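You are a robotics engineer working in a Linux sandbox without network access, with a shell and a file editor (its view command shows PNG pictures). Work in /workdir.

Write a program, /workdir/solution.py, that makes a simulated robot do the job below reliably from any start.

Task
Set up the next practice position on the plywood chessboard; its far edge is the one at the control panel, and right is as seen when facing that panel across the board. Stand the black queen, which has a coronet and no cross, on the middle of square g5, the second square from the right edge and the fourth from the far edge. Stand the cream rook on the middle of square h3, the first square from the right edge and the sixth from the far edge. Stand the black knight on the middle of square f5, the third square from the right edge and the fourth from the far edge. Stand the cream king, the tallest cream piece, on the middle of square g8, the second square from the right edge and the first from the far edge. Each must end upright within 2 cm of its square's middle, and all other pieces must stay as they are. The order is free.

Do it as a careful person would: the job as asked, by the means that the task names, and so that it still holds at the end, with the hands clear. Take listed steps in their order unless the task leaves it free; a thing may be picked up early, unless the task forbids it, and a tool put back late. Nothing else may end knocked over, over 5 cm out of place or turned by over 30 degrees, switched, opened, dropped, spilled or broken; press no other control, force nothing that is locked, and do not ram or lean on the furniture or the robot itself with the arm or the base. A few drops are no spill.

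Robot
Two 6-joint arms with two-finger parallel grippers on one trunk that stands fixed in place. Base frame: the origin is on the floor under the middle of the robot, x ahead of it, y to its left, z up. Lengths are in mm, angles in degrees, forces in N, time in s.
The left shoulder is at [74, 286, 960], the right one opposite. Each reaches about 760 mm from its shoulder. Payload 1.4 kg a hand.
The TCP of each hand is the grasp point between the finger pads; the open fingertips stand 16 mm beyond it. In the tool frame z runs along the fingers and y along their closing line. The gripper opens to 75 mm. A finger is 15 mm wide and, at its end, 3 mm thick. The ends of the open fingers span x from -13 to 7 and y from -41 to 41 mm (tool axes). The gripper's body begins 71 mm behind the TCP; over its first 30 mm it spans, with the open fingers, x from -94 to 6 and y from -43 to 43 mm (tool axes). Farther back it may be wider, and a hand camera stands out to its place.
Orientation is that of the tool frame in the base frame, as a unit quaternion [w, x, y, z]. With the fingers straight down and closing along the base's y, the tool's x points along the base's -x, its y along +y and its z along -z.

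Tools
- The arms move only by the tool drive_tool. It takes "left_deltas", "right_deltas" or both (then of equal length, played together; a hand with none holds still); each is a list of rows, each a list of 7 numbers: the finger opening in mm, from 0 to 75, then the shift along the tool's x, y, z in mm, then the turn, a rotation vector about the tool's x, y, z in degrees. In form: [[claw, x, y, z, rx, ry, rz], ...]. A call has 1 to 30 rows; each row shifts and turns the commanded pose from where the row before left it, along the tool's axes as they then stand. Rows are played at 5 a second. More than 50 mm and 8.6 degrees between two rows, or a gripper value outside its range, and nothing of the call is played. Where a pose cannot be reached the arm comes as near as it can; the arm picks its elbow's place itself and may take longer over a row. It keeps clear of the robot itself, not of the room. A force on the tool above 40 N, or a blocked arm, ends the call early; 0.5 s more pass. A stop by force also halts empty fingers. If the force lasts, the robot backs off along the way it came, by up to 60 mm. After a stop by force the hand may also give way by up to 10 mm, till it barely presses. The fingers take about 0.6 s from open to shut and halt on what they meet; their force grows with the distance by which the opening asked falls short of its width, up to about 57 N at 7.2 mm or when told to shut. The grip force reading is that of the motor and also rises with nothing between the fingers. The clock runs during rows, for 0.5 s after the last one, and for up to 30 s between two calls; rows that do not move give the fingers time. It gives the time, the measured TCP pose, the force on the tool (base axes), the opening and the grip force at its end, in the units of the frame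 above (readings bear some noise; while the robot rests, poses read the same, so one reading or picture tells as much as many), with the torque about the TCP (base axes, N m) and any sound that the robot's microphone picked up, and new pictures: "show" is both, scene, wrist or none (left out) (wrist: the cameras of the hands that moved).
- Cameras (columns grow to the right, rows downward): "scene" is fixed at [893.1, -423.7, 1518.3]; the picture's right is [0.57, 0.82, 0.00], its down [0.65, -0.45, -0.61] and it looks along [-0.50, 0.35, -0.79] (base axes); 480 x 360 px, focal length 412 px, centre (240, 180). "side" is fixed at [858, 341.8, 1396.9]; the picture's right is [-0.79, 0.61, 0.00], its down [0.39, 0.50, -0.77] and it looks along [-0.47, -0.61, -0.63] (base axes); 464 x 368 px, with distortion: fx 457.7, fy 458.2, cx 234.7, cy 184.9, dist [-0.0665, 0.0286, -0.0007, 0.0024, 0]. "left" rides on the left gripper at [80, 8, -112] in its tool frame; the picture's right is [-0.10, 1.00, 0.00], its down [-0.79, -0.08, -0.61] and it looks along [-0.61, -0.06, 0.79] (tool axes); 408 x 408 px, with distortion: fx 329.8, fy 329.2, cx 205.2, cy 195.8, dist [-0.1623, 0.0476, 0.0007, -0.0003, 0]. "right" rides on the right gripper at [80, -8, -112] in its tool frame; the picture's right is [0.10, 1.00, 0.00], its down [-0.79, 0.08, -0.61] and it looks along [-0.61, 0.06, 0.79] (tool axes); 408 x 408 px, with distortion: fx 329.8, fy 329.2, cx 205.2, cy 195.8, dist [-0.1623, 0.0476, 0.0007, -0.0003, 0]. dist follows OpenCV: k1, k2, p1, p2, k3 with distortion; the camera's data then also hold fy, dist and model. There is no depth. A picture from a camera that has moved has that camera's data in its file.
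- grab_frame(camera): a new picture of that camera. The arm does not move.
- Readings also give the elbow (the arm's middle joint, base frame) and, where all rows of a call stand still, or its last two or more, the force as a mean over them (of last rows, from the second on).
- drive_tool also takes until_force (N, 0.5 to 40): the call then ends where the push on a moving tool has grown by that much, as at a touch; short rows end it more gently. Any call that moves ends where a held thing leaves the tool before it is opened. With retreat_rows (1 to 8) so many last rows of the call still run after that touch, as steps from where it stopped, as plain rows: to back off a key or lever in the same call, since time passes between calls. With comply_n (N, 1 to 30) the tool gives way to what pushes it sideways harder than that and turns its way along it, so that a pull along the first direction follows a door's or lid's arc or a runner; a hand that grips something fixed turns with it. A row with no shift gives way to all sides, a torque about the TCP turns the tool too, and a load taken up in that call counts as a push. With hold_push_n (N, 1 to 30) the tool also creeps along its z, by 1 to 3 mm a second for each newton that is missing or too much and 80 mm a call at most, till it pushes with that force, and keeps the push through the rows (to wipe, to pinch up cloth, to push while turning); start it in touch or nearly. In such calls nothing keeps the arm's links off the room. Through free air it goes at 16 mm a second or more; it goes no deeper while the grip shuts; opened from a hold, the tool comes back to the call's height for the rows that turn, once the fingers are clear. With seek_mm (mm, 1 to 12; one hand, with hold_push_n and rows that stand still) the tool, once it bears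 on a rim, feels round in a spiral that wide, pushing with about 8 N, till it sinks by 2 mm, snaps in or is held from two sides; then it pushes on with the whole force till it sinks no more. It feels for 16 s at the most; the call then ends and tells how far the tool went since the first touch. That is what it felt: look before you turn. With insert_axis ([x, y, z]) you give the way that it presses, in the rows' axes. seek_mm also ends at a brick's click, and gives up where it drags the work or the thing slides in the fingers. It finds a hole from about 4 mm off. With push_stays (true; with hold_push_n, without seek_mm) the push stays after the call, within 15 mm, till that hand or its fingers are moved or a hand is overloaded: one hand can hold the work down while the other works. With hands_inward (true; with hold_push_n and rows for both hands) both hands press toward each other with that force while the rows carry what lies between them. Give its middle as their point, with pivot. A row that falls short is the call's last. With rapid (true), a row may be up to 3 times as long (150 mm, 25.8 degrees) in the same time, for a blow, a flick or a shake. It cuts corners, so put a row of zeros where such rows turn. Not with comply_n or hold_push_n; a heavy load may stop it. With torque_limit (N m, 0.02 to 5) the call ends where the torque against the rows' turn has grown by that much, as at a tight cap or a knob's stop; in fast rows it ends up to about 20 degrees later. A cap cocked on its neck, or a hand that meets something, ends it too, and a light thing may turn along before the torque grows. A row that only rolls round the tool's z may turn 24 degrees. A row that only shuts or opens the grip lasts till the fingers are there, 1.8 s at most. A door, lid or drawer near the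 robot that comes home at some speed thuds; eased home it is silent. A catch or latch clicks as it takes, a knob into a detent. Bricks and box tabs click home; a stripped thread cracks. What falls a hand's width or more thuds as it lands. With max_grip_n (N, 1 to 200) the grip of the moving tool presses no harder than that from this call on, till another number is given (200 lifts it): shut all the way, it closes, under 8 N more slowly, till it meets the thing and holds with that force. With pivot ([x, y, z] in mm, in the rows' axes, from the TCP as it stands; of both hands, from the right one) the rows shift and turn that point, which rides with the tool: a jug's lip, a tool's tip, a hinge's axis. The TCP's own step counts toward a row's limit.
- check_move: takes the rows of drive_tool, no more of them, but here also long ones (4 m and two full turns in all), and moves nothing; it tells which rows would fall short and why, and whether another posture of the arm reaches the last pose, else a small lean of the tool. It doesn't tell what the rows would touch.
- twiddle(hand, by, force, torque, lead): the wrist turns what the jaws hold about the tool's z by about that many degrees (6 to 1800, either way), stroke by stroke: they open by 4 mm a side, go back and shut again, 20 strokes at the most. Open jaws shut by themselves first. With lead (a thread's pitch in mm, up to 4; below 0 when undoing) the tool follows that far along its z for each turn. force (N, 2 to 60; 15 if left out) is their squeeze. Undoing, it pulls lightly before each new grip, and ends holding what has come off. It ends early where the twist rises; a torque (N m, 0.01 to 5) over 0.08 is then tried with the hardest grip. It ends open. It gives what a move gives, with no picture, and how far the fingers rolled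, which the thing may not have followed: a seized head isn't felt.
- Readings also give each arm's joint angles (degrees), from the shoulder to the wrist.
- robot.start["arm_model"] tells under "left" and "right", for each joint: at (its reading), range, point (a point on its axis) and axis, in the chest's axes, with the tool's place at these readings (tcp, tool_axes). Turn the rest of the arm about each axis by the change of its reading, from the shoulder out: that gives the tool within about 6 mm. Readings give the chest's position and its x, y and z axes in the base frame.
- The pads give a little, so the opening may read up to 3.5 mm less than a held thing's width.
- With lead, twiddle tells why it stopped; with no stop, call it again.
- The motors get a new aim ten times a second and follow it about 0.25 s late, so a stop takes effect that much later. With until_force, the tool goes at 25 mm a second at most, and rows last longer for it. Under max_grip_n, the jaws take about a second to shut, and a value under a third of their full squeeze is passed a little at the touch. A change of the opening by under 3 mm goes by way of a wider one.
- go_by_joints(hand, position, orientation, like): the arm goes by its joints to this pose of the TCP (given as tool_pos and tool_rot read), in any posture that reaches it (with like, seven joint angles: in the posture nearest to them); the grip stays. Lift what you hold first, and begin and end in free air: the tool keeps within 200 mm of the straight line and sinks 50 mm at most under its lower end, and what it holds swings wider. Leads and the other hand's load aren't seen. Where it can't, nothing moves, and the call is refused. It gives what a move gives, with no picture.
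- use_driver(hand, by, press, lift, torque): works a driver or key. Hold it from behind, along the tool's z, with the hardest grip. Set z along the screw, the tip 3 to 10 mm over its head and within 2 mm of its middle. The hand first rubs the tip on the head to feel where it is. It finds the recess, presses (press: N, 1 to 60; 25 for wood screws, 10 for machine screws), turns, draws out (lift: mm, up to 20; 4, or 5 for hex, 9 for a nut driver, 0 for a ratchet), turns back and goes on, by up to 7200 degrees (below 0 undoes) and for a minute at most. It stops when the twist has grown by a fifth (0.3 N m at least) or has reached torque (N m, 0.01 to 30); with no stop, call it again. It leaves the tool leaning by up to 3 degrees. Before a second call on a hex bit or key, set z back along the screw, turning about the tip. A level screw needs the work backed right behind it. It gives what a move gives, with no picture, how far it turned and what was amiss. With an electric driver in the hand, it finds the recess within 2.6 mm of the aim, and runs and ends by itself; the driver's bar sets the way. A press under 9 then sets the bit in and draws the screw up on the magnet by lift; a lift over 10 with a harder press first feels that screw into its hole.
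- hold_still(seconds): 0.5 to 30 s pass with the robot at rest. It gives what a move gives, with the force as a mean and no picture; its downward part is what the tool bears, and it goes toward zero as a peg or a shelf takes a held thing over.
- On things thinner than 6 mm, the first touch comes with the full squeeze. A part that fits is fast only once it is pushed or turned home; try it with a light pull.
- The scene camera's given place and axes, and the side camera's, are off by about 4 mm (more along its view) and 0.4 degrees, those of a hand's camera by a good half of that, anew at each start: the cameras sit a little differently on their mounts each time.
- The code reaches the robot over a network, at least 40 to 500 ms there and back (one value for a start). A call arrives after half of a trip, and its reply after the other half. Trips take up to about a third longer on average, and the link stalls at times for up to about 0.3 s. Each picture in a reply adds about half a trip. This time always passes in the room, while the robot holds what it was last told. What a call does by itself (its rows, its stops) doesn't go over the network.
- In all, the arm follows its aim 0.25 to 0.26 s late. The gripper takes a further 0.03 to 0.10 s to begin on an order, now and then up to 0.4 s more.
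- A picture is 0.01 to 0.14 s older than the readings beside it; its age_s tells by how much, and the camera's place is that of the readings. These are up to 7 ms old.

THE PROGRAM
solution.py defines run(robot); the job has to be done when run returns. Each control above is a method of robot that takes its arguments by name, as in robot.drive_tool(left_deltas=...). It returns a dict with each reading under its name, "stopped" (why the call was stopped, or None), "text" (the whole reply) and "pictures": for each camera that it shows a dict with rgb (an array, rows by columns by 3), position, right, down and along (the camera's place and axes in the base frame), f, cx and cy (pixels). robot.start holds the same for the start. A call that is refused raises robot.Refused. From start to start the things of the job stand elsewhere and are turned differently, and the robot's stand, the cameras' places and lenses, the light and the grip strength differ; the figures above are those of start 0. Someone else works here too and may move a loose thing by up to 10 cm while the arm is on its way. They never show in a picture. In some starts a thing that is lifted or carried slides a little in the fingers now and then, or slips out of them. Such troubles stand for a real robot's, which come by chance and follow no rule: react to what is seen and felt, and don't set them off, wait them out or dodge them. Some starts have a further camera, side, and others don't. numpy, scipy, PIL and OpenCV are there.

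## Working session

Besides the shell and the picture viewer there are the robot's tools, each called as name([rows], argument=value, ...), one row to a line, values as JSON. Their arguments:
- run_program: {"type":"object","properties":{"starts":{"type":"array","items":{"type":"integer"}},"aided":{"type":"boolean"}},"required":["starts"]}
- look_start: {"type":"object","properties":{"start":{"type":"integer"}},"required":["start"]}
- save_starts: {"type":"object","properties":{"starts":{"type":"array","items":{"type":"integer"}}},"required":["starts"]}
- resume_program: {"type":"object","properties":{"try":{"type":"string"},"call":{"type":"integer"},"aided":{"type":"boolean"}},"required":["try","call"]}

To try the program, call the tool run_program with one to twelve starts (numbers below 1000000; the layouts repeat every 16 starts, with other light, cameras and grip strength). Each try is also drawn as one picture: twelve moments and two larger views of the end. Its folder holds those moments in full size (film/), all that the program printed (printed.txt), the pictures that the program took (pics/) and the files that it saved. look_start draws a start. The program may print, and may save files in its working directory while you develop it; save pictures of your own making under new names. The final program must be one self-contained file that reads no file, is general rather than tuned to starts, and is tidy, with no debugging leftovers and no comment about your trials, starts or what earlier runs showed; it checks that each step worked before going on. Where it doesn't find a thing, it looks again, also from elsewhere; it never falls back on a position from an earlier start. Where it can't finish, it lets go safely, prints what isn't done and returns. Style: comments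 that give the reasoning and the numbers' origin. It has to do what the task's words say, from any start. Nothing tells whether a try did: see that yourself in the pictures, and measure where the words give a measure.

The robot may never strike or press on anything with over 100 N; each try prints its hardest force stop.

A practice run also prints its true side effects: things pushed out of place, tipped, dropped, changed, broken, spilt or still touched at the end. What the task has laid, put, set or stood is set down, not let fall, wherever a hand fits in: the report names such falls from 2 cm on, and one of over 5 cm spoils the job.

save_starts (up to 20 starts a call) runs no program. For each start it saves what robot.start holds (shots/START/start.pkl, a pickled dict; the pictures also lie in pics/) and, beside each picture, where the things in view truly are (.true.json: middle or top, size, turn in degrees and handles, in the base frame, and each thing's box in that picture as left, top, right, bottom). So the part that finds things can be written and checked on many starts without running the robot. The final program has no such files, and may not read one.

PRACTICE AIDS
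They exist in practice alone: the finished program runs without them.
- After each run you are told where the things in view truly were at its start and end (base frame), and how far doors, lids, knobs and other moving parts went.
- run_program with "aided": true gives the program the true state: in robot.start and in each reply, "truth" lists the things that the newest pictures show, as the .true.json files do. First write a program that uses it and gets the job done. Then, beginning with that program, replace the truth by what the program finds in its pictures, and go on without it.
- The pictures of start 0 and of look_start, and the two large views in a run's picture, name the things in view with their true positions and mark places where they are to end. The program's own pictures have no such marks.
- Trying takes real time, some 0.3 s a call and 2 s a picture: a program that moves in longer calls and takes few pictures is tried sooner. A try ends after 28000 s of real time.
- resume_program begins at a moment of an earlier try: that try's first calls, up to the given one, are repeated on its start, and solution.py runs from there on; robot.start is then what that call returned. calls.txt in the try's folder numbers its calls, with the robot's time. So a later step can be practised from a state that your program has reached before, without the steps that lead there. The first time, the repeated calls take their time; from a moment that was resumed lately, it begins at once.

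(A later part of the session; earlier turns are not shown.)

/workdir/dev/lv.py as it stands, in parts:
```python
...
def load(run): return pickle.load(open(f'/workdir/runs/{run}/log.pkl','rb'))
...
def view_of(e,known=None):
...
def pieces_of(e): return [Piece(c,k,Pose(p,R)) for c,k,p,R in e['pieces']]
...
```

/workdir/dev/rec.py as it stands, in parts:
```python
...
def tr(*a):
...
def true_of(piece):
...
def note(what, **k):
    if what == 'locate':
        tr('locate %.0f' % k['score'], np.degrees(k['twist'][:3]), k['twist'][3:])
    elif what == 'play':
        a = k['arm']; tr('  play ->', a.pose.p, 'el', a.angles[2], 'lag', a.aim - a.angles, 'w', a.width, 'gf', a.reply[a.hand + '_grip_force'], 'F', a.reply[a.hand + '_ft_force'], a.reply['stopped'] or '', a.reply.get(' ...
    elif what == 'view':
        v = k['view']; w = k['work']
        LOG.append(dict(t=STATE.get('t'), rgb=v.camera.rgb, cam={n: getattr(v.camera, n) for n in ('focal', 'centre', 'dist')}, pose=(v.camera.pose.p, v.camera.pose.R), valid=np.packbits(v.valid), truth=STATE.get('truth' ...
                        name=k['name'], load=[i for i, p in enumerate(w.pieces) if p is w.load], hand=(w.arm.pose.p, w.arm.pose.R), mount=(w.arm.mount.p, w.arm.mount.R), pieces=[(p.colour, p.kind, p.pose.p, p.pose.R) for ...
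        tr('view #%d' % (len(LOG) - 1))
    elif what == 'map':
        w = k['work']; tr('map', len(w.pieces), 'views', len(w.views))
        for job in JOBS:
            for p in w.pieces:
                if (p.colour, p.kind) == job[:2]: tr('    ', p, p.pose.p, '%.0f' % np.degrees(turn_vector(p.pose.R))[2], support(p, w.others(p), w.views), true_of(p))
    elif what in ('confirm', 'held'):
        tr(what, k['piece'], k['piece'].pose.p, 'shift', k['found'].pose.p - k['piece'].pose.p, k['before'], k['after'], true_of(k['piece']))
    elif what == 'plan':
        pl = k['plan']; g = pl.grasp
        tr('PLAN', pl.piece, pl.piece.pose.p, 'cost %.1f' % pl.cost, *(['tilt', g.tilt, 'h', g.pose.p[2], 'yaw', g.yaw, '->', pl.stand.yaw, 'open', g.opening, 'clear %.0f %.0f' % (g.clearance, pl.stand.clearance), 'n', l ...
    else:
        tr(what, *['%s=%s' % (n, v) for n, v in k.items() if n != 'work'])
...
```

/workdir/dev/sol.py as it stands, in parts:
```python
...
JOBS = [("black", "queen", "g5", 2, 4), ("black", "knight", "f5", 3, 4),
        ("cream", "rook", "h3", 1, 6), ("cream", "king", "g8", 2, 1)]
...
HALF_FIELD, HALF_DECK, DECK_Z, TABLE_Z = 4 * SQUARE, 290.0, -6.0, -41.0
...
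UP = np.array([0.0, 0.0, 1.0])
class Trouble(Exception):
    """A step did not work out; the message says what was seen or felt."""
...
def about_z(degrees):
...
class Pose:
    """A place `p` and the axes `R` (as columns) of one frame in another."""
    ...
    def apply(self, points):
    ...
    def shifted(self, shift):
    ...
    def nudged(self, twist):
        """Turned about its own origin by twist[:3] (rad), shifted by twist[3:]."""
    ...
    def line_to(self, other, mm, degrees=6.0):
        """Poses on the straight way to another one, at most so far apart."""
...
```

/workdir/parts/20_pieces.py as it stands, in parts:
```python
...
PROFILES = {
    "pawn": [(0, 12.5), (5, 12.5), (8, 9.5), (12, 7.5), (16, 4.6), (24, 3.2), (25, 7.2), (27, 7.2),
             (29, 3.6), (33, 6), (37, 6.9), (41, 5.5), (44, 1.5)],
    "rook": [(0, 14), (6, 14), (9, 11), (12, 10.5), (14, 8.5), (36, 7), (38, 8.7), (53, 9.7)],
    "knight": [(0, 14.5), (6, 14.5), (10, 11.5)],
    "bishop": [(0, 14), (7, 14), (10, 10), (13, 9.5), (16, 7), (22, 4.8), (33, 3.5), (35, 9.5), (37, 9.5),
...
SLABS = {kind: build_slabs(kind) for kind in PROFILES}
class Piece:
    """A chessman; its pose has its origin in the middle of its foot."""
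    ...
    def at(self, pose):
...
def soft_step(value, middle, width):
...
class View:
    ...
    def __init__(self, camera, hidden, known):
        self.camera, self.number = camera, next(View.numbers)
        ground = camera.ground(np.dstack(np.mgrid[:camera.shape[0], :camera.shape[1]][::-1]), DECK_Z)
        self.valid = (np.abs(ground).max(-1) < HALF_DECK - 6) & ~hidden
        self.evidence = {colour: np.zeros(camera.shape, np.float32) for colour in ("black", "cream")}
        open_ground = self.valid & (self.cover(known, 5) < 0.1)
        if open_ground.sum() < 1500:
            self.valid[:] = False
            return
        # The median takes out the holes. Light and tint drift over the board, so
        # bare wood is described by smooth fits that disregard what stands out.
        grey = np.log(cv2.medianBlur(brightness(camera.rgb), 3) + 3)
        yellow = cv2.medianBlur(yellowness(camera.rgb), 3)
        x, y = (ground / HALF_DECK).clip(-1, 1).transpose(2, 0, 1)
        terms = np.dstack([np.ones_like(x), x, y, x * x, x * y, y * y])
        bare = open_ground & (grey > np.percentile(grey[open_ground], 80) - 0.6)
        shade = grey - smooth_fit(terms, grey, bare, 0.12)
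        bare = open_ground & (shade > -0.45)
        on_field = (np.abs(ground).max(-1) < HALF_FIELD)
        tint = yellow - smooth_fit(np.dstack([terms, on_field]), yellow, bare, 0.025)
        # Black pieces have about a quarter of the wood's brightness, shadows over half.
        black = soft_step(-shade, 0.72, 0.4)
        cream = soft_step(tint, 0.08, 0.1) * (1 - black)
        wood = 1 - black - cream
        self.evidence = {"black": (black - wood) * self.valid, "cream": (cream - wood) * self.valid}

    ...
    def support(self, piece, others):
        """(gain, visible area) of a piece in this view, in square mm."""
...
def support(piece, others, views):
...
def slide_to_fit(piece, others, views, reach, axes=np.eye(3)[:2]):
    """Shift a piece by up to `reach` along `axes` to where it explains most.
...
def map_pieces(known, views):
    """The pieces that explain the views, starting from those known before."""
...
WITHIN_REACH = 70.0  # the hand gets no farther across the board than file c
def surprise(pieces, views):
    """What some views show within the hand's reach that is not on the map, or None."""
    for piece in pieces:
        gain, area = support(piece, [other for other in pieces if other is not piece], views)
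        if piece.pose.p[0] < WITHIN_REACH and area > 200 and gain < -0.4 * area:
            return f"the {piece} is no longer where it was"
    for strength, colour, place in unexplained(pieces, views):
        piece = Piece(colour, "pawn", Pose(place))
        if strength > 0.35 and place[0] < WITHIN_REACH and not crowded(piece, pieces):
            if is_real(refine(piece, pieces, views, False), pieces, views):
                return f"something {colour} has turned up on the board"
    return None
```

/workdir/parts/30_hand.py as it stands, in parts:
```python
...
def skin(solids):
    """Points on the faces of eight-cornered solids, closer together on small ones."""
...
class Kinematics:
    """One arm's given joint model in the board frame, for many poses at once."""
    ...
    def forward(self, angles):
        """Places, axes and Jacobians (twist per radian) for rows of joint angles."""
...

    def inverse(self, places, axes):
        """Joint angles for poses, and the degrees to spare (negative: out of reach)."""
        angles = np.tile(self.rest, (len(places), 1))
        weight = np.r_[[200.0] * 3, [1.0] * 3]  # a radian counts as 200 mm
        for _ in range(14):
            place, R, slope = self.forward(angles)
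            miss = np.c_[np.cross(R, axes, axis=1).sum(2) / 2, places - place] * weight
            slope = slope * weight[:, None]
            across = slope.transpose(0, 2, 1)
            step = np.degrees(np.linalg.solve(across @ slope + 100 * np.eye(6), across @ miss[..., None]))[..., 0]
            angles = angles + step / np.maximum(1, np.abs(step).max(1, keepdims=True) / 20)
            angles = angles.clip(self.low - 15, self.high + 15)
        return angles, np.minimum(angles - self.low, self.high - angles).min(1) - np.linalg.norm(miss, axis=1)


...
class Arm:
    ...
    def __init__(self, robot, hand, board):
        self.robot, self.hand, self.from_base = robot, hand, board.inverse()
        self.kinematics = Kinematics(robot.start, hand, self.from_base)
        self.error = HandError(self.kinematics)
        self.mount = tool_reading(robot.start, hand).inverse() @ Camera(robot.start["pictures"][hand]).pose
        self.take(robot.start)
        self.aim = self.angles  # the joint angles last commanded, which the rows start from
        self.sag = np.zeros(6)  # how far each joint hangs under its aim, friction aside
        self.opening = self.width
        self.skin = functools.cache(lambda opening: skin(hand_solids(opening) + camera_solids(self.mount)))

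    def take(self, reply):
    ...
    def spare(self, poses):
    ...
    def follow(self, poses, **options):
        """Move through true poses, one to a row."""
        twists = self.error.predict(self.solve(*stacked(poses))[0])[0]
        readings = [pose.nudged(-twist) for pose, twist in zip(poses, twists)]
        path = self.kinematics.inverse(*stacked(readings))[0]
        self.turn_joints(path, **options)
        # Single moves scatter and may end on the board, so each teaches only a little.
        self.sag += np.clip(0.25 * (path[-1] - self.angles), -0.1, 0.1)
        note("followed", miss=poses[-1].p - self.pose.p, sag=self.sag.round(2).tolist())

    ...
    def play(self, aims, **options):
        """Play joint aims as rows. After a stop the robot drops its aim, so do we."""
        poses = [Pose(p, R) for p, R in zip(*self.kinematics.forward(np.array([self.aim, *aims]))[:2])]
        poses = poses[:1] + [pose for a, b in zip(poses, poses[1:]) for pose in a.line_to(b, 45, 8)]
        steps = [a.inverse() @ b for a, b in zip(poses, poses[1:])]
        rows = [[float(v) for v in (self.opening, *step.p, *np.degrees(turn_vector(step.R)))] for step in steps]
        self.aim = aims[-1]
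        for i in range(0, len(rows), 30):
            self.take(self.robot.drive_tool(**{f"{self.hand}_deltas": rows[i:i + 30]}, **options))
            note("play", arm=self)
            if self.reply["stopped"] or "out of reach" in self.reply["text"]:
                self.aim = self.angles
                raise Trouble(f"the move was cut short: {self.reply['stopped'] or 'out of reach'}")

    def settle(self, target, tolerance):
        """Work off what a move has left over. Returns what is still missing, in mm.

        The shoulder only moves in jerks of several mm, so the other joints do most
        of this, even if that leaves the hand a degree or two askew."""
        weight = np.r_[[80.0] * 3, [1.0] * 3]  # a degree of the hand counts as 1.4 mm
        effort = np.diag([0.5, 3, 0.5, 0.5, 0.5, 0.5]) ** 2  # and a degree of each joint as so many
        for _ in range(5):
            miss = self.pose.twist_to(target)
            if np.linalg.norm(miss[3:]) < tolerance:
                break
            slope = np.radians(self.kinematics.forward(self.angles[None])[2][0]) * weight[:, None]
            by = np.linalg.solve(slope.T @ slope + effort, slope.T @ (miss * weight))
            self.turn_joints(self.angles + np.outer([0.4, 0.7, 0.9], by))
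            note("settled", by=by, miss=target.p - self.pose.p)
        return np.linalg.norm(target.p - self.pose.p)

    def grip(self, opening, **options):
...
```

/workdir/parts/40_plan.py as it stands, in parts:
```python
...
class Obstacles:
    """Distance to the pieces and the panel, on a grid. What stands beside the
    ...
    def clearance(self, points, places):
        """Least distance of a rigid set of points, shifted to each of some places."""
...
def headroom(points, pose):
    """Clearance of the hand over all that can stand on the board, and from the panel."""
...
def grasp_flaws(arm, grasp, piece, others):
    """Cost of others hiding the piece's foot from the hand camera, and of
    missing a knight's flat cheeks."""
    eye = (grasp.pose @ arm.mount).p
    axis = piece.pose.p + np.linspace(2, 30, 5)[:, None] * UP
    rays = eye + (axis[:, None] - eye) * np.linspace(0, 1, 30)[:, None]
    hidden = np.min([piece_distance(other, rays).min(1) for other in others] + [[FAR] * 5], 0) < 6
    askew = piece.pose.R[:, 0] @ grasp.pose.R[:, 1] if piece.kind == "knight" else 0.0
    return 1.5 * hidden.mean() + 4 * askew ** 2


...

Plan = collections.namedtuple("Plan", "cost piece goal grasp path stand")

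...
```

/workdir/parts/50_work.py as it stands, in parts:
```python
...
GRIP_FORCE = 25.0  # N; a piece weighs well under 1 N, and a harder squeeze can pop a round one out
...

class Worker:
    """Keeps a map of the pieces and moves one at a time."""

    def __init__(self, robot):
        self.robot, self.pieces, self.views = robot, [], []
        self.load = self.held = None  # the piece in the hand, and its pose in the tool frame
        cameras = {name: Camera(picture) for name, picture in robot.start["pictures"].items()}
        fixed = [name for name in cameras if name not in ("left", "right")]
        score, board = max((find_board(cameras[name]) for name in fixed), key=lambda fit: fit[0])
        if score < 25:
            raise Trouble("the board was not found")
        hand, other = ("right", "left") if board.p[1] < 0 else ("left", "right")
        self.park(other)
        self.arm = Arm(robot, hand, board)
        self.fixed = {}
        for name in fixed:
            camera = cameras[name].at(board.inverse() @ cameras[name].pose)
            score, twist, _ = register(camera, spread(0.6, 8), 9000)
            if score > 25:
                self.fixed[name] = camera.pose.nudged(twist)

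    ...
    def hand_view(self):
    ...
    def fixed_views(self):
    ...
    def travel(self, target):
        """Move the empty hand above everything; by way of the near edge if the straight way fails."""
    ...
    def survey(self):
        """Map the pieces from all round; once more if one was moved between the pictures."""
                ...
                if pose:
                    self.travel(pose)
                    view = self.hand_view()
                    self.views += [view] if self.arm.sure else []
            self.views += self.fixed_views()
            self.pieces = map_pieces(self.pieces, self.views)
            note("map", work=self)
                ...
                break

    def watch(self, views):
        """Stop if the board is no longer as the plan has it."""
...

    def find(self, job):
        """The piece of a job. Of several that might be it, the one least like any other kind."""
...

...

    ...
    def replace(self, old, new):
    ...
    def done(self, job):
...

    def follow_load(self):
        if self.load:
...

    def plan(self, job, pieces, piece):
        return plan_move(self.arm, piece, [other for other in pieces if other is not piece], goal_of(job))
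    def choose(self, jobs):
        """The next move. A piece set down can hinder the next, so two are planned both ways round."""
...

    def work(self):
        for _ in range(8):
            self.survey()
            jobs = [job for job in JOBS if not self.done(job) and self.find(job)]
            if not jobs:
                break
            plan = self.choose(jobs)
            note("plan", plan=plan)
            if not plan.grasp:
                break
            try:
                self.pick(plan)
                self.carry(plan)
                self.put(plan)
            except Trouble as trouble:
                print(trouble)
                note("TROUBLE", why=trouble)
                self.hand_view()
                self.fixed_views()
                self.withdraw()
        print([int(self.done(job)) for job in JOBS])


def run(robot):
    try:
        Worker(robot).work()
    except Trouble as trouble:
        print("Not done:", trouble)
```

```bash
cd /workdir && export OMP_NUM_THREADS=1 && python3 - <<'EOF'
s=open('parts/20_pieces.py').read()
s=s.replace('''        # Black pieces have about a quarter of the wood's brightness, shadows over half.
        black = soft_step(-shade, 0.72, 0.4)
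        cream = soft_step(tint, 0.08, 0.1) * (1 - black)
        wood = 1 - black - cream
''','''        # Black pieces have about a quarter of the wood's brightness and are less yellow;
        # deep shadows have two fifths and stay yellow. These count for nothing.
        dim = soft_step(-shade, 0.72, 0.4)
        black = dim * cv2.dilate(soft_step(-shade - 1.5 * tint, 1.15, 0.3), np.ones((3, 3), np.uint8))
        cream = soft_step(tint, 0.08, 0.1) * (1 - dim)
        wood = 1 - dim - cream
''')
s=s.replace('''    for piece in pieces:
        gain, area = support(piece, [other for other in pieces if other is not piece], views)
        if piece.pose.p[0] < WITHIN_REACH and area > 200 and gain < -0.4 * area:
            return f"the {piece} is no longer where it was"
''','''    for piece in pieces:
        gain, area = support(piece, [other for other in pieces if other is not piece], views)
        if piece.pose.p[0] < WITHIN_REACH and area > 200 and gain < -0.4 * area:
            return f"the {piece} is no longer where it was"
''')
open('parts/20_pieces.py','w').write(s)

s=open('parts/30_hand.py').read()
s=s.replace('''        self.robot, self.hand, self.from_base = robot, hand, board.inverse()
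        self.kinematics = Kinematics(robot.start, hand, self.from_base)
        self.error''','''        self.robot, self.hand, self.from_base = robot, hand, board.inverse()
        self.kinematics = Kinematics(robot.start, hand, self.from_base)
        self.error''')
s=s.replace('''    def inverse(self, places, axes):
''','''    def poses(self, angles):
        return [Pose(p, R) for p, R in zip(*self.forward(np.array(angles))[:2])]

    def inverse(self, places, axes):
''')
s=s.replace("poses = [Pose(p, R) for p, R in zip(*self.kinematics.forward(np.array([self.aim, *aims]))[:2])]","poses = self.kinematics.poses([self.aim, *aims])")
s=s.replace('''    def settle(self''','''    def anchor(self):
        """Rows add to an aim that the robot does not tell; setting it outright makes it known."""
        aim = self.from_base.inverse() @ self.kinematics.poses([self.aim])[0]
        self.take(self.robot.go_by_joints(hand=self.hand, position=aim.p.tolist(),
                                          orientation=np.roll(Rotation.from_matrix(aim.R).as_quat(), 1).tolist(),
                                          like=self.reply[f"{self.hand}_joint angles"]))

    def settle(self''')
s=s.replace("self.sag += np.clip(0.25 * (path[-1] - self.angles), -0.1, 0.1)","self.sag += np.clip(0.1 * (path[-1] - self.angles), -0.05, 0.05)")
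s=s.replace('note("followed", miss=poses[-1].p - self.pose.p,','note("followed", miss=poses[-1].p - self.pose.p, dq=(path[-1] - self.angles),')
open('parts/30_hand.py','w').write(s)

s=open('parts/40_plan.py').read()
s=s.replace("4 * askew ** 2","7 * askew ** 2")
open('parts/40_plan.py','w').write(s)

s=open('parts/50_work.py').read()
s=s.replace('''                    self.travel(pose)
                    view = self.hand_view()
''','''                    self.travel(pose)
                    if not self.views:
                        self.arm.anchor()
                    view = self.hand_view()
''')
i=s.index('    def watch(self'); j=s.index('    def find(self')
s=s[:i]+'''    def alarm(self, news):
        """Stop if the board is no longer as the plan has it, unless a survey has shown that it only looks so."""
        if news and news not in self.false_alarms:
            raise Changed(news)

'''+s[j:]
i=s.index('    def follow_load('); j=s.index('    def plan(self')
s=s[:i]+'''    def hold(self, piece):
        """From now on the load rides with the hand as this piece does."""
        self.load = self.replace(self.load, piece)
        self.held = self.arm.pose.inverse() @ piece.pose

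    def follow_load(self):
        if self.load:
            self.hold(self.load.at(self.arm.pose @ self.held))

    def measure(self, piece, views, axes=np.eye(3)[:2], headings=(0,)):
        """The piece where some views show it, if that fits clearly better than where it is expected."""
        others = self.others(piece)
        gain, area = support(piece, others, views)
        trials = [piece.at(piece.pose.nudged(np.radians([0, 0, by, 0, 0, 0]))) for by in headings]
        found = max((slide_to_fit(trial, others, views, 20, axes) for trial in trials), key=lambda fit: fit[0])[1]
        found = slide_to_fit(found, others, views, 3, axes)[1]
        better = support(found, others, views)[0] - gain
        note("measure", piece=piece, found=found, gain=gain, area=area, better=better, load=piece is self.load)
        return found if better > 40 + 0.08 * area else piece

    def confirm(self, piece, views):
        """Make sure that the piece to be picked, and all round it, is still in its place."""
        self.alarm(surprise(self.pieces, views))
        gain, area = support(piece, self.others(piece), views)
        moved = np.linalg.norm(self.measure(piece, views).pose.p - piece.pose.p) > 5
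        if area > 300 and (moved or gain < 0):
            self.alarm(f"the {piece} is no longer where it was")

    def pick(self, plan):
        arm, grasp, piece = self.arm, plan.grasp, plan.piece
        arm.opening = grasp.opening
        self.travel(grasp.hover)
        self.confirm(piece, [self.hand_view()] + self.fixed_views())
        # Look again just before the fingertips pass the piece's top, half way on, and at the end.
        rise = grasp.hover.p - grasp.pose.p
        share = min(1.0, (piece.height + 22 - grasp.pose.p[2]) / rise[2])
        for part, tolerance in ((share, 6), (share / 2, 6), (0, 3)):
            stop = grasp.pose.shifted(part * rise)
            arm.follow(arm.pose.line_to(stop, 9))
            self.confirm(piece, [self.hand_view()])
            miss = arm.settle(stop, tolerance)
            if miss > tolerance + 4:
                raise Trouble(f"the hand stays {miss:.0f} mm off its way to the {piece}")
        note("at grasp", miss=miss, work=self)
        # A light touch first lets the piece turn and centre itself without springing out.
        arm.grip(0, max_grip_n=8)
        arm.grip(0, max_grip_n=GRIP_FORCE)
        note("gripped", work=self)
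        if arm.width < 5:
            raise Trouble(f"the fingers closed beside the {piece}")
        seated = self.measure(piece, [self.hand_view()], headings=range(0, 180, 15) if piece.kind == "knight" else (0,))
        if np.linalg.norm((seated.pose.p - arm.pose.p)[:2]) > 11:
            raise Trouble(f"the {piece} has squeezed out of the middle of the fingers")
        self.load, self.gripped_width = piece, arm.width
        self.hold(seated)

    def check_load(self, view):
        """Measure how far the load has slid in the fingers."""
        if self.arm.width < 5:
            raise Trouble(f"the {self.load} has slipped out of the fingers")
        self.hold(self.measure(self.load, [view], np.array([self.load.pose.R[:, 2], self.arm.pose.R[:, 1]])))

    def move_load(self, path, height):
        """Follow a path planned for a grip at some height, keeping the load's foot as high as planned."""
        slid = np.clip(self.arm.pose.p[2] - self.load.pose.p[2] - height, 0, 15)
        path = [pose.shifted(UP * slid) for pose in path]
        self.arm.follow(self.arm.pose.line_to(path[0], 8) + path[1:])
        if path[-1].p[2] - self.arm.pose.p[2] > 6:
            self.arm.settle(path[-1], 5)

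    def carry(self, plan):
        """Carry the load in legs of about 50 mm. If the board changes meanwhile,
        it is set down at the last place passed that has room."""
        height, path = plan.grasp.pose.p[2], plan.path
        ends = [0, *np.linspace(1, len(path), len(path) // 7 + 2).round().astype(int)]
        for begin, end in zip(ends, ends[1:]):
            self.move_load(path[begin:end], height)
            views = [self.hand_view()] + self.fixed_views()
            self.check_load(views[0])
            try:
                self.alarm(surprise(self.pieces, views))
            except Changed:
                back = way_back(self.arm, self.load, self.others(self.load), path[:end])
                self.move_load(back, height)
                self.lower()
                raise

    def lower(self):
        """Lower the load until it stands. The soft arm presses with under 1 N for
        each mm that it is sent too far, so 5 mm too far is gentle and sure."""
        arm = self.arm
        for _ in range(3):
            self.follow_load()
            arm.follow(arm.pose.line_to(arm.pose.shifted(-UP * (self.load.pose.p[2] + 4)), 4))
            view = self.hand_view()
            self.check_load(view)
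            if self.load.pose.p[2] < 2.5:
                break
        self.hold(self.measure(self.load, [view]))

    def put(self, plan):
        arm, stand = self.arm, plan.stand
        for _ in range(3):
            self.follow_load()
            above = Pose(plan.goal + UP * max(self.load.pose.p[2], 10) - stand.pose.R @ self.held.p, stand.pose.R)
            arm.follow(arm.pose.line_to(above, 5))
            self.lower()
            if np.linalg.norm((self.load.pose.p - plan.goal)[:2]) < 7:
                break
        self.release(stand.opening)
        arm.follow(arm.pose.line_to(stand.hover, 10))

    def release(self, opening):
        if self.load:
            heading = np.degrees(np.arctan2(self.load.pose.R[1, 0], self.load.pose.R[0, 0]))
            self.replace(self.load, self.load.at(Pose(self.load.pose.p * (1, 1, 0), about_z(heading))))
        self.load = None
        self.arm.grip(opening)

    def withdraw(self):
        """Open the hand and take it straight up; far out it has to tilt to stay within reach."""
        arm = self.arm
        if arm.opening == 0:
            self.release(max(36, round(arm.width) + 12))
        lift = 22 - headroom(arm.skin(round(arm.opening)), arm.pose)
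        if lift > 7:
            tops = [arm.pose.nudged(np.r_[-arm.pose.R[:, 1] * np.radians(by), UP * (lift + 2.5 * by)])
                    for by in range(0, 25, 3)]
            arm.follow(arm.pose.line_to(tops[np.minimum(arm.spare(tops), 0).argmax()], 10))

'''+s[j:]
i=s.index('    def work(self'); j=s.index('def run(')
s=s[:i]+'''    def work(self):
        alarm = None
        for _ in range(10):
            expected = self.pieces
            self.survey()
            if alarm and alike(expected, self.pieces):
                self.false_alarms.add(alarm)
            alarm = None
            jobs = [job for job in JOBS if not self.done(job) and self.find(job)]
            if not jobs:
                break
            plan = self.choose(jobs)
            note("plan", plan=plan)
            if not plan.grasp:
                break
            try:
                self.pick(plan)
                self.carry(plan)
                self.put(plan)
                self.false_alarms.clear()
            except Trouble as trouble:
                print(trouble)
                note("TROUBLE", why=trouble)
                alarm = str(trouble) if isinstance(trouble, Changed) else None
                self.hand_view()
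                self.fixed_views()
                self.withdraw()
        print([int(self.done(job)) for job in JOBS])


'''+s[j:]
s=s.replace("        self.load = self.held = None  # the piece in the hand, and its pose in the tool frame\n","        self.load = self.held = None  # the piece in the hand, and its pose in the tool frame\n        self.false_alarms = set()\n")
s=s.replace('''class Worker:''','''class Changed(Trouble):
    """A picture disagrees with the map."""


def alike(pieces, others):
    """Whether two maps agree on everything within reach."""
    return all(any(np.linalg.norm(piece.pose.p - other.pose.p) < 5 for other in b)
               for a, b in ((pieces, others), (others, pieces)) for piece in a if piece.pose.p[0] < WITHIN_REACH - 5)


class Worker:''')
open('parts/50_work.py','w').write(s)

s=open('parts/40_plan.py').read()
s=s.replace('''Plan = collections''','''def way_back(arm, load, others, path):
    """A path just travelled, reversed, as far as the first place with room to set the load down."""
    obstacles, held = Obstacles(others), arm.pose.inverse() @ load.pose
    points = np.r_[arm.skin(round(arm.width) + 12), held.apply(SLABS[load.kind].reshape(-1, 3))]
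    for count, pose in enumerate(path[::-1], 1):
        foot = (pose @ held).p
        places = pose.p - np.linspace(0, foot[2], 8)[:, None] * UP
        if np.abs(foot[:2]).max() < HALF_FIELD - 12 and obstacles.clearance(points @ pose.R.T, places).min() > 5:
            break
    return path[::-1][:count]


Plan = collections''')
open('parts/40_plan.py','w').write(s)

s=open('dev/rec.py').read()
s=s.replace('''    elif what in ('confirm', 'held'):
        tr(what, k['piece'], k['piece'].pose.p, 'shift', k['found'].pose.p - k['piece'].pose.p, k['before'], k['after'], true_of(k['piece']))''',
'''    elif what == 'measure':
        tr('held' if k['load'] else 'confirm', k['piece'], k['piece'].pose.p, 'shift', k['found'].pose.p - k['piece'].pose.p, 'g %.0f a %.0f b %.0f' % (k['gain'], k['area'], k['better']), true_of(k['piece']))''')
s=s.replace("support(p, w.others(p), w.views), true_of(p))","support(p, w.others(p), w.views), 'margin %.0f' % (support(p, w.others(p), w.views)[0] - max(support(Piece(p.colour, n, p.pose), w.others(p), w.views)[0] for n in PROFILES if n != p.kind)), true_of(p))")
open('dev/rec.py','w').write(s)
EOF
python3 dev/build.py dev/rec.py && cat > dev/t14.py <<'EOF'
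# replay surveys and per-stop alarms from logs
import sys,time; sys.path.insert(0,'/workdir/dev')
from lv import *
np.set_printoptions(precision=1,suppress=True,linewidth=200)
for run in sys.argv[1:]:
    o,L=load(run); t0=time.process_time()
    V=[view_of(e,[]) for e in L[:11]]; P=map_pieces([],V)
    print(run,len(P),'%.0fs'%(time.process_time()-t0),[(str(p),p.pose.p[:2]) for p in P if any((p.colour,p.kind)==j[:2] for j in JOBS)])
    groups={}
    for i,e in enumerate(L[11:],11): groups.setdefault(e['t'],[]).append(i)
    for t,g in groups.items():
        n=surprise(pieces_of(L[g[0]]),[view_of(L[i]) for i in g])
        if n: print('   ',t,g,n)
EOF
python3 dev/t14.py 016_start2 016_start4 & python3 dev/t14.py 016_start0 016_start1; wait
```

```text
016_start2 28 8s [('black knight', array([-125.4,  107.3])), ('cream rook', array([-190. , -180.1])), ('black queen', array([-29.2, -21.8])), ('black queen', array([138.2, 192.2])), ('cream king', array([ -29.9, -168.1]))]
016_start4 28 7s [('black knight', array([-128.4,  113.9])), ('black queen', array([137.5, 192.4])), ('black queen', array([-54.8, -57.1])), ('cream rook', array([-180.8, -201.1])), ('cream king', array([ -28.2, -193.3]))]
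    97.0 [26] the cream pawn is no longer where it was
    191.6 [66] the black pawn is no longer where it was
    283.1 [105] the cream bishop is no longer where it was
    350.9 [134] the black bishop is no longer where it was
    354.3 [135] the cream bishop is no longer where it was
016_start0 28 8s [('black knight', array([-110.4,   77.9])), ('cream rook', array([-164.4, -201.1])), ('black queen', array([137.7, 191.7])), ('black queen', array([-50.9, -45.1])), ('cream king', array([ -30.1, -186.6]))]
016_start1 28 8s [('black knight', array([-123.8,   95.7])), ('cream rook', array([-199.7, -157.7])), ('black queen', array([137., 191.])), ('black queen', array([-24.1,  -9.1])), ('cream king', array([ -29. , -193.2]))]
    95.2 [34] the cream rook is no longer where it was
    112.3 [40] the black pawn is no longer where it was
    142.2 [49, 50, 51] the cream rook is no longer where it was
    150.5 [52] the cream rook is no longer where it was
    157.1 [54] the cream rook is no longer where it was
    170.8 [59] the black bishop is no longer where it was
    173.4 [60, 61, 62] the cream rook is no longer where it was
    259.3 [98] the black bishop is no longer where it was
    332.7 [128] the black bishop is no longer where it was
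    379.9 [152] the cream bishop is no longer where it was
    397.9 [158] the black bishop is no longer where it was
```

```bash
cd /workdir && ls && ls dev parts && wc -l parts/* && cat dev/build.py && cat dev/rec.py && cat parts/10_head.py
```

```text
dev
parts
pics
runs
shots
solution.py
start0
v
dev:
build.py
cam.py
exp1.py
exp2.py
exp3.py
explore_base.py
holes.py
kin.py
lv.py
mont.py
rec.py
reg0.py
sm.py
sol.py
t1.py
t10.py
t11.py
t12.py
t13.py
t14.py
t2.py
t3.py
t4.py
t5.py
t6.py
t7.py
t8.py
t9.py
tr.sh
view.py

parts:
10_head.py
20_pieces.py
30_hand.py
40_plan.py
50_work.py
  310 parts/10_head.py
  300 parts/20_pieces.py
  273 parts/30_hand.py
  235 parts/40_plan.py
  327 parts/50_work.py
 1445 total
import glob,sys
src=''.join(open(f).read().rstrip('\n')+'\n\n\n' for f in sorted(glob.glob('/workdir/parts/*.py'))).rstrip('\n')+'\n'
open('/workdir/dev/sol.py','w').write(src)
if len(sys.argv)>1:
    extra=''.join('\n\n'+open(f).read() for f in sys.argv[1:] if f!='final')
    open('/workdir/solution.py','w').write(src+extra)
import pickle, time, traceback
np.set_printoptions(precision=1, suppress=True, linewidth=200)
LOG = []; TRACE = []; STATE = {}
def tr(*a):
    TRACE.append('%6.1f ' % STATE.get('t', 0) + ' '.join(str(x) for x in a))
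def true_of(piece):
    T = STATE.get('truth') or []
    name = ('white ' if piece.colour == 'cream' else 'black ') + piece.kind
    t = [t for t in T if t['name'] == name]
    if not t or 'o' not in STATE: return ''
    t = min(t, key=lambda t: np.linalg.norm(np.array(t['centre']) - STATE['o'] - piece.middle))
    return 'TRUE %s z%s tilt %s yaw %s' % ((np.array(t['centre']) - STATE['o'])[:2], t['foot_top_z'][0] - STATE['o'][2], t['tilt'], t['yaw'])
def note(what, **k):
    if what == 'locate':
        tr('locate %.0f' % k['score'], np.degrees(k['twist'][:3]), k['twist'][3:])
    elif what == 'play':
        a = k['arm']; tr('  play ->', a.pose.p, 'el', a.angles[2], 'lag', a.aim - a.angles, 'w', a.width, 'gf', a.reply[a.hand + '_grip_force'], 'F', a.reply[a.hand + '_ft_force'], a.reply['stopped'] or '', a.reply.get('sound') or '')
    elif what == 'view':
        v = k['view']; w = k['work']
        LOG.append(dict(t=STATE.get('t'), rgb=v.camera.rgb, cam={n: getattr(v.camera, n) for n in ('focal', 'centre', 'dist')}, pose=(v.camera.pose.p, v.camera.pose.R), valid=np.packbits(v.valid), truth=STATE.get('truth'), width=w.arm.width,
                        name=k['name'], load=[i for i, p in enumerate(w.pieces) if p is w.load], hand=(w.arm.pose.p, w.arm.pose.R), mount=(w.arm.mount.p, w.arm.mount.R), pieces=[(p.colour, p.kind, p.pose.p, p.pose.R) for p in w.pieces]))
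        tr('view #%d' % (len(LOG) - 1))
    elif what == 'map':
        w = k['work']; tr('map', len(w.pieces), 'views', len(w.views))
        for job in JOBS:
            for p in w.pieces:
                if (p.colour, p.kind) == job[:2]: tr('    ', p, p.pose.p, '%.0f' % np.degrees(turn_vector(p.pose.R))[2], support(p, w.others(p), w.views), 'margin %.0f' % (support(p, w.others(p), w.views)[0] - max(support(Piece(p.colour, n, p.pose), w.others(p), w.views)[0] for n in PROFILES if n != p.kind)), true_of(p))
    elif what == 'measure':
        tr('held' if k['load'] else 'confirm', k['piece'], k['piece'].pose.p, 'shift', k['found'].pose.p - k['piece'].pose.p, 'g %.0f a %.0f b %.0f' % (k['gain'], k['area'], k['better']), true_of(k['piece']))
    elif what == 'plan':
        pl = k['plan']; g = pl.grasp
        tr('PLAN', pl.piece, pl.piece.pose.p, 'cost %.1f' % pl.cost, *(['tilt', g.tilt, 'h', g.pose.p[2], 'yaw', g.yaw, '->', pl.stand.yaw, 'open', g.opening, 'clear %.0f %.0f' % (g.clearance, pl.stand.clearance), 'n', len(pl.path), 'lift %.0f' % (max(q.p[2] for q in pl.path) - g.pose.p[2])] if g else []))
    else:
        tr(what, *['%s=%s' % (n, v) for n, v in k.items() if n != 'work'])
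class Spy:
    def __init__(s, robot): s.r = robot; s.start = robot.start; s.see(robot.start)
    def see(s, o):
        STATE['t'] = o.get('t', STATE.get('t', 0))
        if o.get('truth'):
            STATE['truth'] = o['truth']
            g = [t for t in o['truth'] if t['name'] == 'square g five']
            if g and 'o' not in STATE: STATE['o'] = np.array(g[0]['top']) + (135, 27, 0)
        return o
    def __getattr__(s, n): return lambda **k: s.see(getattr(s.r, n)(**k))
_run = run
def run(robot):
    t0 = time.process_time()
    try: _run(Spy(robot))
    except Exception:
        tr(traceback.format_exc()); print(traceback.format_exc()[-600:])
    tr('cpu', time.process_time() - t0)
    open('trace.txt', 'w').write('\n'.join(TRACE) + '\n')
    pickle.dump((STATE.get('o'), LOG), open('log.pkl', 'wb'))
"""Move four chess pieces to their squares on the plywood board.

The joint readings miss the true hand by millimetres and degrees, so everything
is measured against the board: its drilled holes fix the pose of each picture,
and the pieces are found by fitting their outlines to several such pictures.

Unless stated otherwise, lengths are mm and poses are in the board frame: origin
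in the middle of the playing surface, x from the right edge (file h) to the left
edge, y from the far edge (rank 8, at the control panel) to the near edge, z up.
"""
import collections
import copy
import functools
import itertools

import cv2
import numpy as np
from scipy import ndimage, sparse
from scipy.linalg import block_diag
from scipy.sparse.csgraph import dijkstra
from scipy.spatial import cKDTree
from scipy.spatial.transform import Rotation

# Colour, kind, name of the square, its count from the right and the far edge.
JOBS = [("black", "queen", "g5", 2, 4), ("black", "knight", "f5", 3, 4),
        ("cream", "rook", "h3", 1, 6), ("cream", "king", "g8", 2, 1)]

# The board's own build, measured in pictures of it: 8 x 8 squares on a sheet
# that lies on a wider deck, three holes along the file in every square, and
# screws and holes round the deck's rim.
SQUARE, HOLE_STEP = 54.0, 19.7
HALF_FIELD, HALF_DECK, DECK_Z, TABLE_Z = 4 * SQUARE, 290.0, -6.0, -41.0
MIDDLES = (np.arange(8) - 3.5) * SQUARE
MARKS = np.array(
    [(x, y + d, 0.0) for x in MIDDLES for y in MIDDLES for d in (-HOLE_STEP, 0, HOLE_STEP)]
    + [(x, y, DECK_Z) for x in (-280, 280) for y in (-280, -140, 0, 140, 280)]
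    + [(x, y, DECK_Z) for x in (-140, 140) for y in (-280, 280)])
# Lowest and highest corners of the control panel and of the rail under it.
PANEL, RAIL = np.array([[(-195, -385, -41), (195, -312, 255)], [(-345, -360, -41), (345, -320, 20)]], float)

UP = np.array([0.0, 0.0, 1.0])


class Trouble(Exception):
    """A step did not work out; the message says what was seen or felt."""


# ---------------------------------------------------------------- geometry

def turn(rotation_vector):
    return cv2.Rodrigues(np.asarray(rotation_vector, float))[0]


def turn_vector(matrix):
    return Rotation.from_matrix(matrix).as_rotvec()


def about_z(degrees):
    return turn(UP * np.radians(degrees))


def cross_matrix(v):
    return np.array([[0, -v[2], v[1]], [v[2], 0, -v[0]], [-v[1], v[0], 0]])


def box_corners(low, high):
    return np.array(list(itertools.product(*zip(low, high))), float)


class Pose:
    """A place `p` and the axes `R` (as columns) of one frame in another."""

    def __init__(self, p, R=None):
        self.p = np.array(p, float)
        self.R = np.eye(3) if R is None else np.array(R, float)

    def __matmul__(self, other):
        return Pose(self.apply(other.p), self.R @ other.R)

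    def apply(self, points):
        return points @ self.R.T + self.p

    def inverse(self):
        return Pose(-self.p @ self.R, self.R.T)

    def shifted(self, shift):
        return Pose(self.p + shift, self.R)

    def nudged(self, twist):
        """Turned about its own origin by twist[:3] (rad), shifted by twist[3:]."""
        return Pose(self.p + twist[3:], turn(twist[:3]) @ self.R)

    def twist_to(self, other):
        return np.r_[turn_vector(other.R @ self.R.T), other.p - self.p]

    def line_to(self, other, mm, degrees=6.0):
        """Poses on the straight way to another one, at most so far apart."""
        twist = self.twist_to(other)
        count = int(max(np.linalg.norm(twist[3:]) / mm, np.degrees(np.linalg.norm(twist[:3])) / degrees)) + 1
        return [self.nudged(twist * (i + 1) / count) for i in range(count)]


def lever(arm):
    """Turns a rigid body's twist at one point into its twist `arm` farther on."""
    matrix = np.eye(6)
    matrix[3:, :3] = -cross_matrix(arm)
    return matrix


def spread(degrees, mm):
    """Covariance of a twist with these standard deviations (scalars or per axis)."""
    return np.diag(np.r_[np.radians(degrees) * np.ones(3), mm * np.ones(3)] ** 2)


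# ---------------------------------------------------------------- cameras

class Camera:
    """One picture with its lens and pose."""

    def __init__(self, picture):
        self.rgb = np.asarray(picture["rgb"])
        self.shape = self.rgb.shape[:2]
        # The given axes are rounded; take the nearest true rotation.
        u, _, vt = np.linalg.svd(np.array([picture[k] for k in ("right", "down", "along")], float).T)
        self.pose = Pose(picture["position"], u @ vt)
        self.focal = np.array([picture["f"], picture.get("fy", picture["f"])], float)
        self.centre = np.array([picture["cx"], picture["cy"]], float)
        self.dist = np.array(picture.get("dist", np.zeros(5)), float)

    def at(self, pose):
        moved = copy.copy(self)
        moved.pose = pose
        return moved

    def local(self, points):
        return (points - self.pose.p) @ self.pose.R

    def pixels(self, local):
        """Pixels of points in camera axes. The lens formula holds only near the
        field of view, so points far outside are drawn in to 56 degrees."""
        depth = np.maximum(local[..., 2], np.hypot(local[..., 0], local[..., 1]) / 1.5 + 1e-6)
        x, y = local[..., 0] / depth, local[..., 1] / depth
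        k1, k2, p1, p2, k3 = self.dist
        r2 = x * x + y * y
        gain = 1 + r2 * (k1 + r2 * (k2 + r2 * k3))
        return np.stack([x * gain + 2 * p1 * x * y + p2 * (r2 + 2 * x * x),
                         y * gain + p1 * (r2 + 2 * y * y) + 2 * p2 * x * y], -1) * self.focal + self.centre

    def project(self, points):
        return self.pixels(self.local(points))

    def inside(self, uv):
        return (uv >= 0).all(-1) & (uv[..., 0] <= self.shape[1] - 1) & (uv[..., 1] <= self.shape[0] - 1)

    def ground(self, uv, height):
        """Where the rays of pixels (..., 2) meet a level plane; far away if they do not."""
        lens = np.array([[self.focal[0], 0, self.centre[0]], [0, self.focal[1], self.centre[1]], [0, 0, 1]])
        rays = cv2.undistortPoints(np.array(uv, float).reshape(-1, 1, 2), lens, self.dist)[:, 0]
        rays = np.c_[rays, np.ones(len(rays))] @ self.pose.R.T
        length = (height - self.pose.p[2]) / np.minimum(rays[:, 2], -1e-4)
        return (self.pose.p[:2] + rays[:, :2] * length[:, None]).reshape(uv.shape)

    def covered_by(self, solids, margin):
        """Mask of the pixels within `margin` pixels of some convex point sets."""
        mask = np.zeros(self.shape, np.uint8)
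        for points in solids:
            local = self.local(points)
            if (local[:, 2] > 0).any():
                cv2.fillConvexPoly(mask, cv2.convexHull(np.rint(self.pixels(local)).astype(np.int32)), 1)
        return cv2.dilate(mask, np.ones((2 * margin + 1,) * 2, np.uint8)) > 0


def sample(image, uv):
    """Bilinear values of an image at pixels (..., 2); zero outside."""
    return ndimage.map_coordinates(image, [uv[..., 1], uv[..., 0]], order=1, prefilter=False)


def brightness(rgb):
    """Mean of red and green, in which plywood is brightest against the rest."""
    return rgb[..., :2].astype(np.float32).mean(2)


def yellowness(rgb):
    """Log of red over blue: it follows the material and hardly the shading."""
    smooth = cv2.GaussianBlur(rgb.astype(np.float32), (0, 0), 0.7) + 3
    return np.log(smooth[..., 0] / smooth[..., 2])


def find_spots(rgb):
    """Small dark spots on a light ground, as rows of (column, row, weight)."""
    grey = brightness(rgb)
    contrast = np.zeros_like(grey)
    # A 3 mm hole is 1 to 10 pixels wide; it must be darker than all of a ring round it.
    for radius, blur in ((2, 0.6), (3, 0.8), (5, 1.0), (8, 1.3)):
        smooth = cv2.GaussianBlur(grey, (0, 0), blur)
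        ring = cv2.circle(np.zeros((2 * radius + 1,) * 2, np.uint8), (radius, radius), radius, 1, 1)
        around = cv2.erode(smooth, ring, borderType=cv2.BORDER_REPLICATE)
        contrast = np.maximum(contrast, (around - smooth) / (around + 10))
    smooth = cv2.GaussianBlur(grey, (0, 0), 0.7)
    ground = cv2.morphologyEx(smooth, cv2.MORPH_CLOSE, np.ones((11, 11), np.uint8))
    peaks = ((contrast > 0.04) & (smooth <= cv2.erode(smooth, np.ones((5, 5), np.uint8)))
             & (ground > 0.35 * np.percentile(smooth, 92)))
    padded = np.pad(smooth, 6, mode="edge")
    offsets = np.mgrid[-6:7, -6:7][::-1]
    spots = []
    for v, u in np.argwhere(peaks[3:-3, 3:-3]) + 3:
        # Centre of the part that is darker than 60 % of the way up to the ring.
        patch, c = padded[v:v + 13, u:u + 13], contrast[v, u]
        level = patch[6, 6] + 0.6 * c * (patch[6, 6] + 10) / (1 - c)
        labels = cv2.connectedComponents((patch < level).astype(np.uint8), connectivity=4)[1]
        mass = (labels == labels[6, 6]) * (level - patch)
        spots.append([*((u, v) + (offsets * mass).sum((1, 2)) / mass.sum()), min(c / 0.2, 1.0)])
    return np.array(spots).reshape(-1, 3)


def fit_marks(camera, spots, twist, prior):
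    """Pull a camera pose onto the spots nearest to the board's marks.

    Returns a score (about the number of marks hit, less the surprise under the
    prior information matrix), the twist and the information the marks gave."""
    score, gained = 0.0, np.zeros((6, 6))
    for gate in (5, 3, 2, 1.5, 1.2, 1.2):  # pixels, narrowing as the fit settles
        moved = camera.at(camera.pose.nudged(twist))
        uv = moved.project(MARKS)
        seen = np.flatnonzero(moved.inside(uv))
        if len(seen) < 3 or len(spots) < 3:
            return -np.inf, twist, gained
        miss, nearest = cKDTree(spots[:, :2]).query(uv[seen])
        close = miss < 1.5 * gate
        seen, miss, found = seen[close], miss[close], spots[nearest[close]]
        slope = np.stack([(camera.at(moved.pose.nudged(step)).project(MARKS[seen]) - uv[seen]) / step.sum()
                          for step in np.diag([1e-4] * 3 + [1e-2] * 3)], -1)
        weight = np.sqrt(found[:, 2] / (1 + (2 * miss / gate) ** 2)) / (0.35 * gate)
        rows = (slope * weight[:, None, None]).reshape(-1, 6)
        errors = ((found[:, :2] - uv[seen]) * weight[:, None]).ravel()
        gained = rows.T @ rows
        twist = twist + np.linalg.solve(gained + prior, rows.T @ errors - prior @ twist)
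        score = (found[:, 2] * np.exp(-miss ** 2)).sum()
    return score - 0.25 * twist @ prior @ twist, twist, gained


def register(camera, covariance, tries):
    """Find the camera's true pose near its given one, from the board's holes.

    The holes nearly repeat every 18 mm, so many poses drawn from `covariance`
    are rated first and the best are fitted. Returns as fit_marks does."""
    spots = find_spots(camera.rgb)
    heat = np.zeros(camera.shape, np.float32)
    heat[tuple(np.rint(spots[:, 1::-1]).astype(int).clip(0, np.array(camera.shape) - 1).T)] = spots[:, 2]
    heat = cv2.GaussianBlur(heat, (0, 0), 2.0) - cv2.GaussianBlur(heat, (0, 0), 7.0)
    local = camera.local(MARKS)
    marks = MARKS[np.hypot(local[:, 0], local[:, 1]) < 1.2 * local[:, 2]] - camera.pose.p

    def rate(twists):
        axes = Rotation.from_rotvec(twists[:, :3]).as_matrix() @ camera.pose.R
        return np.concatenate([
            sample(heat, camera.pixels((marks - twists[i:i + 2000, None, 3:]) @ axes[i:i + 2000])).sum(1)
            for i in range(0, len(twists), 2000)])

    random, root = np.random.default_rng(0), np.linalg.cholesky(covariance)
    twists = 1.2 * random.standard_normal((tries, 6)) @ root.T
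    twists = twists[np.argsort(-rate(twists))[:tries // 80]]
    for scale in (0.25, 0.08):
        near = twists[:, None] + scale * random.standard_normal((len(twists), 24, 6)) @ root.T
        near[:, 0] = twists
        rating = rate(near.reshape(-1, 6)).reshape(len(twists), -1)
        twists = near[np.arange(len(near)), rating.argmax(1)][np.argsort(-rating.max(1))]
    prior = np.linalg.inv(covariance)
    return max((fit_marks(camera, spots, twist, prior) for twist in [np.zeros(6), *twists[:tries // 600 + 3]]),
               key=lambda fit: fit[0])


def find_board(camera):
    """The board's pose in the base frame as one camera sees it, and the fit's score.

    The rows of holes run along the files, which leaves a half turn open. The
    goal squares lie at the right edge and the arms reach only the nearer half
    of the board, so the right edge is the one that faces the robot."""
    spots = find_spots(camera.rgb)
    if len(spots) < 20:
        return -np.inf, None
    # At the true height and heading the spots, dropped onto the plane, repeat
    # every square across the files and every third of a square along them.
    yaws, periods = np.arange(-89.5, 90, 0.5), np.array([SQUARE, SQUARE / 3])
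    axes = np.array([about_z(yaw)[:2, :2] for yaw in yaws])
    guesses = []
    for height in np.arange(600, 950, 4.0):
        plan = camera.ground(spots[:, :2], height) @ axes
        waves = (spots[:, 2:] * np.exp(2j * np.pi * plan / periods)).sum(1)
        k = np.abs(waves).prod(1).argmax()
        guesses.append((np.abs(waves[k]).prod(), height, yaws[k], np.angle(waves[k]) / (2 * np.pi) * periods))
    fits = []
    for _, height, yaw, phase in sorted(guesses, key=lambda guess: -guess[0])[:3]:
        # Which row is which: a mark in view counts for a place if it is hit and
        # a little against it if not. The board's middle lies between two files
        # and between two holes.
        steps = np.mgrid[4:24, -45:45].reshape(2, -1).T + 0.5
        middles = np.c_[phase + steps * periods, np.full(len(steps), height)] @ about_z(yaw).T
        uv = camera.project(middles[:, None] + MARKS @ about_z(yaw).T)
        miss, nearest = cKDTree(spots[:, :2]).query(uv, distance_upper_bound=4)
        hits = np.r_[spots[:, 2], 0][nearest] ** 0.5 * np.exp(-(miss / 2) ** 2)
        rating = ((hits - 0.15) * camera.inside(uv) * np.where(MARKS[:, 2] < 0, 3, 1)).sum(1)
        board = Pose(middles[rating.argmax()], about_z(yaw))
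        seen = camera.at(board.inverse() @ camera.pose)
        # What is still open: a few mm of the board, and the camera's mounting.
        score, twist, _ = register(seen, lever(seen.pose.p) @ spread(0.5, 6) @ lever(seen.pose.p).T, 3000)
        board = camera.pose @ seen.pose.nudged(twist).inverse()
        # The board is level; any slope found is the camera's own error.
        fits.append((score, Pose(board.p, about_z(np.degrees(turn_vector(board.R)[2])))))
    return max(fits, key=lambda fit: fit[0])
```

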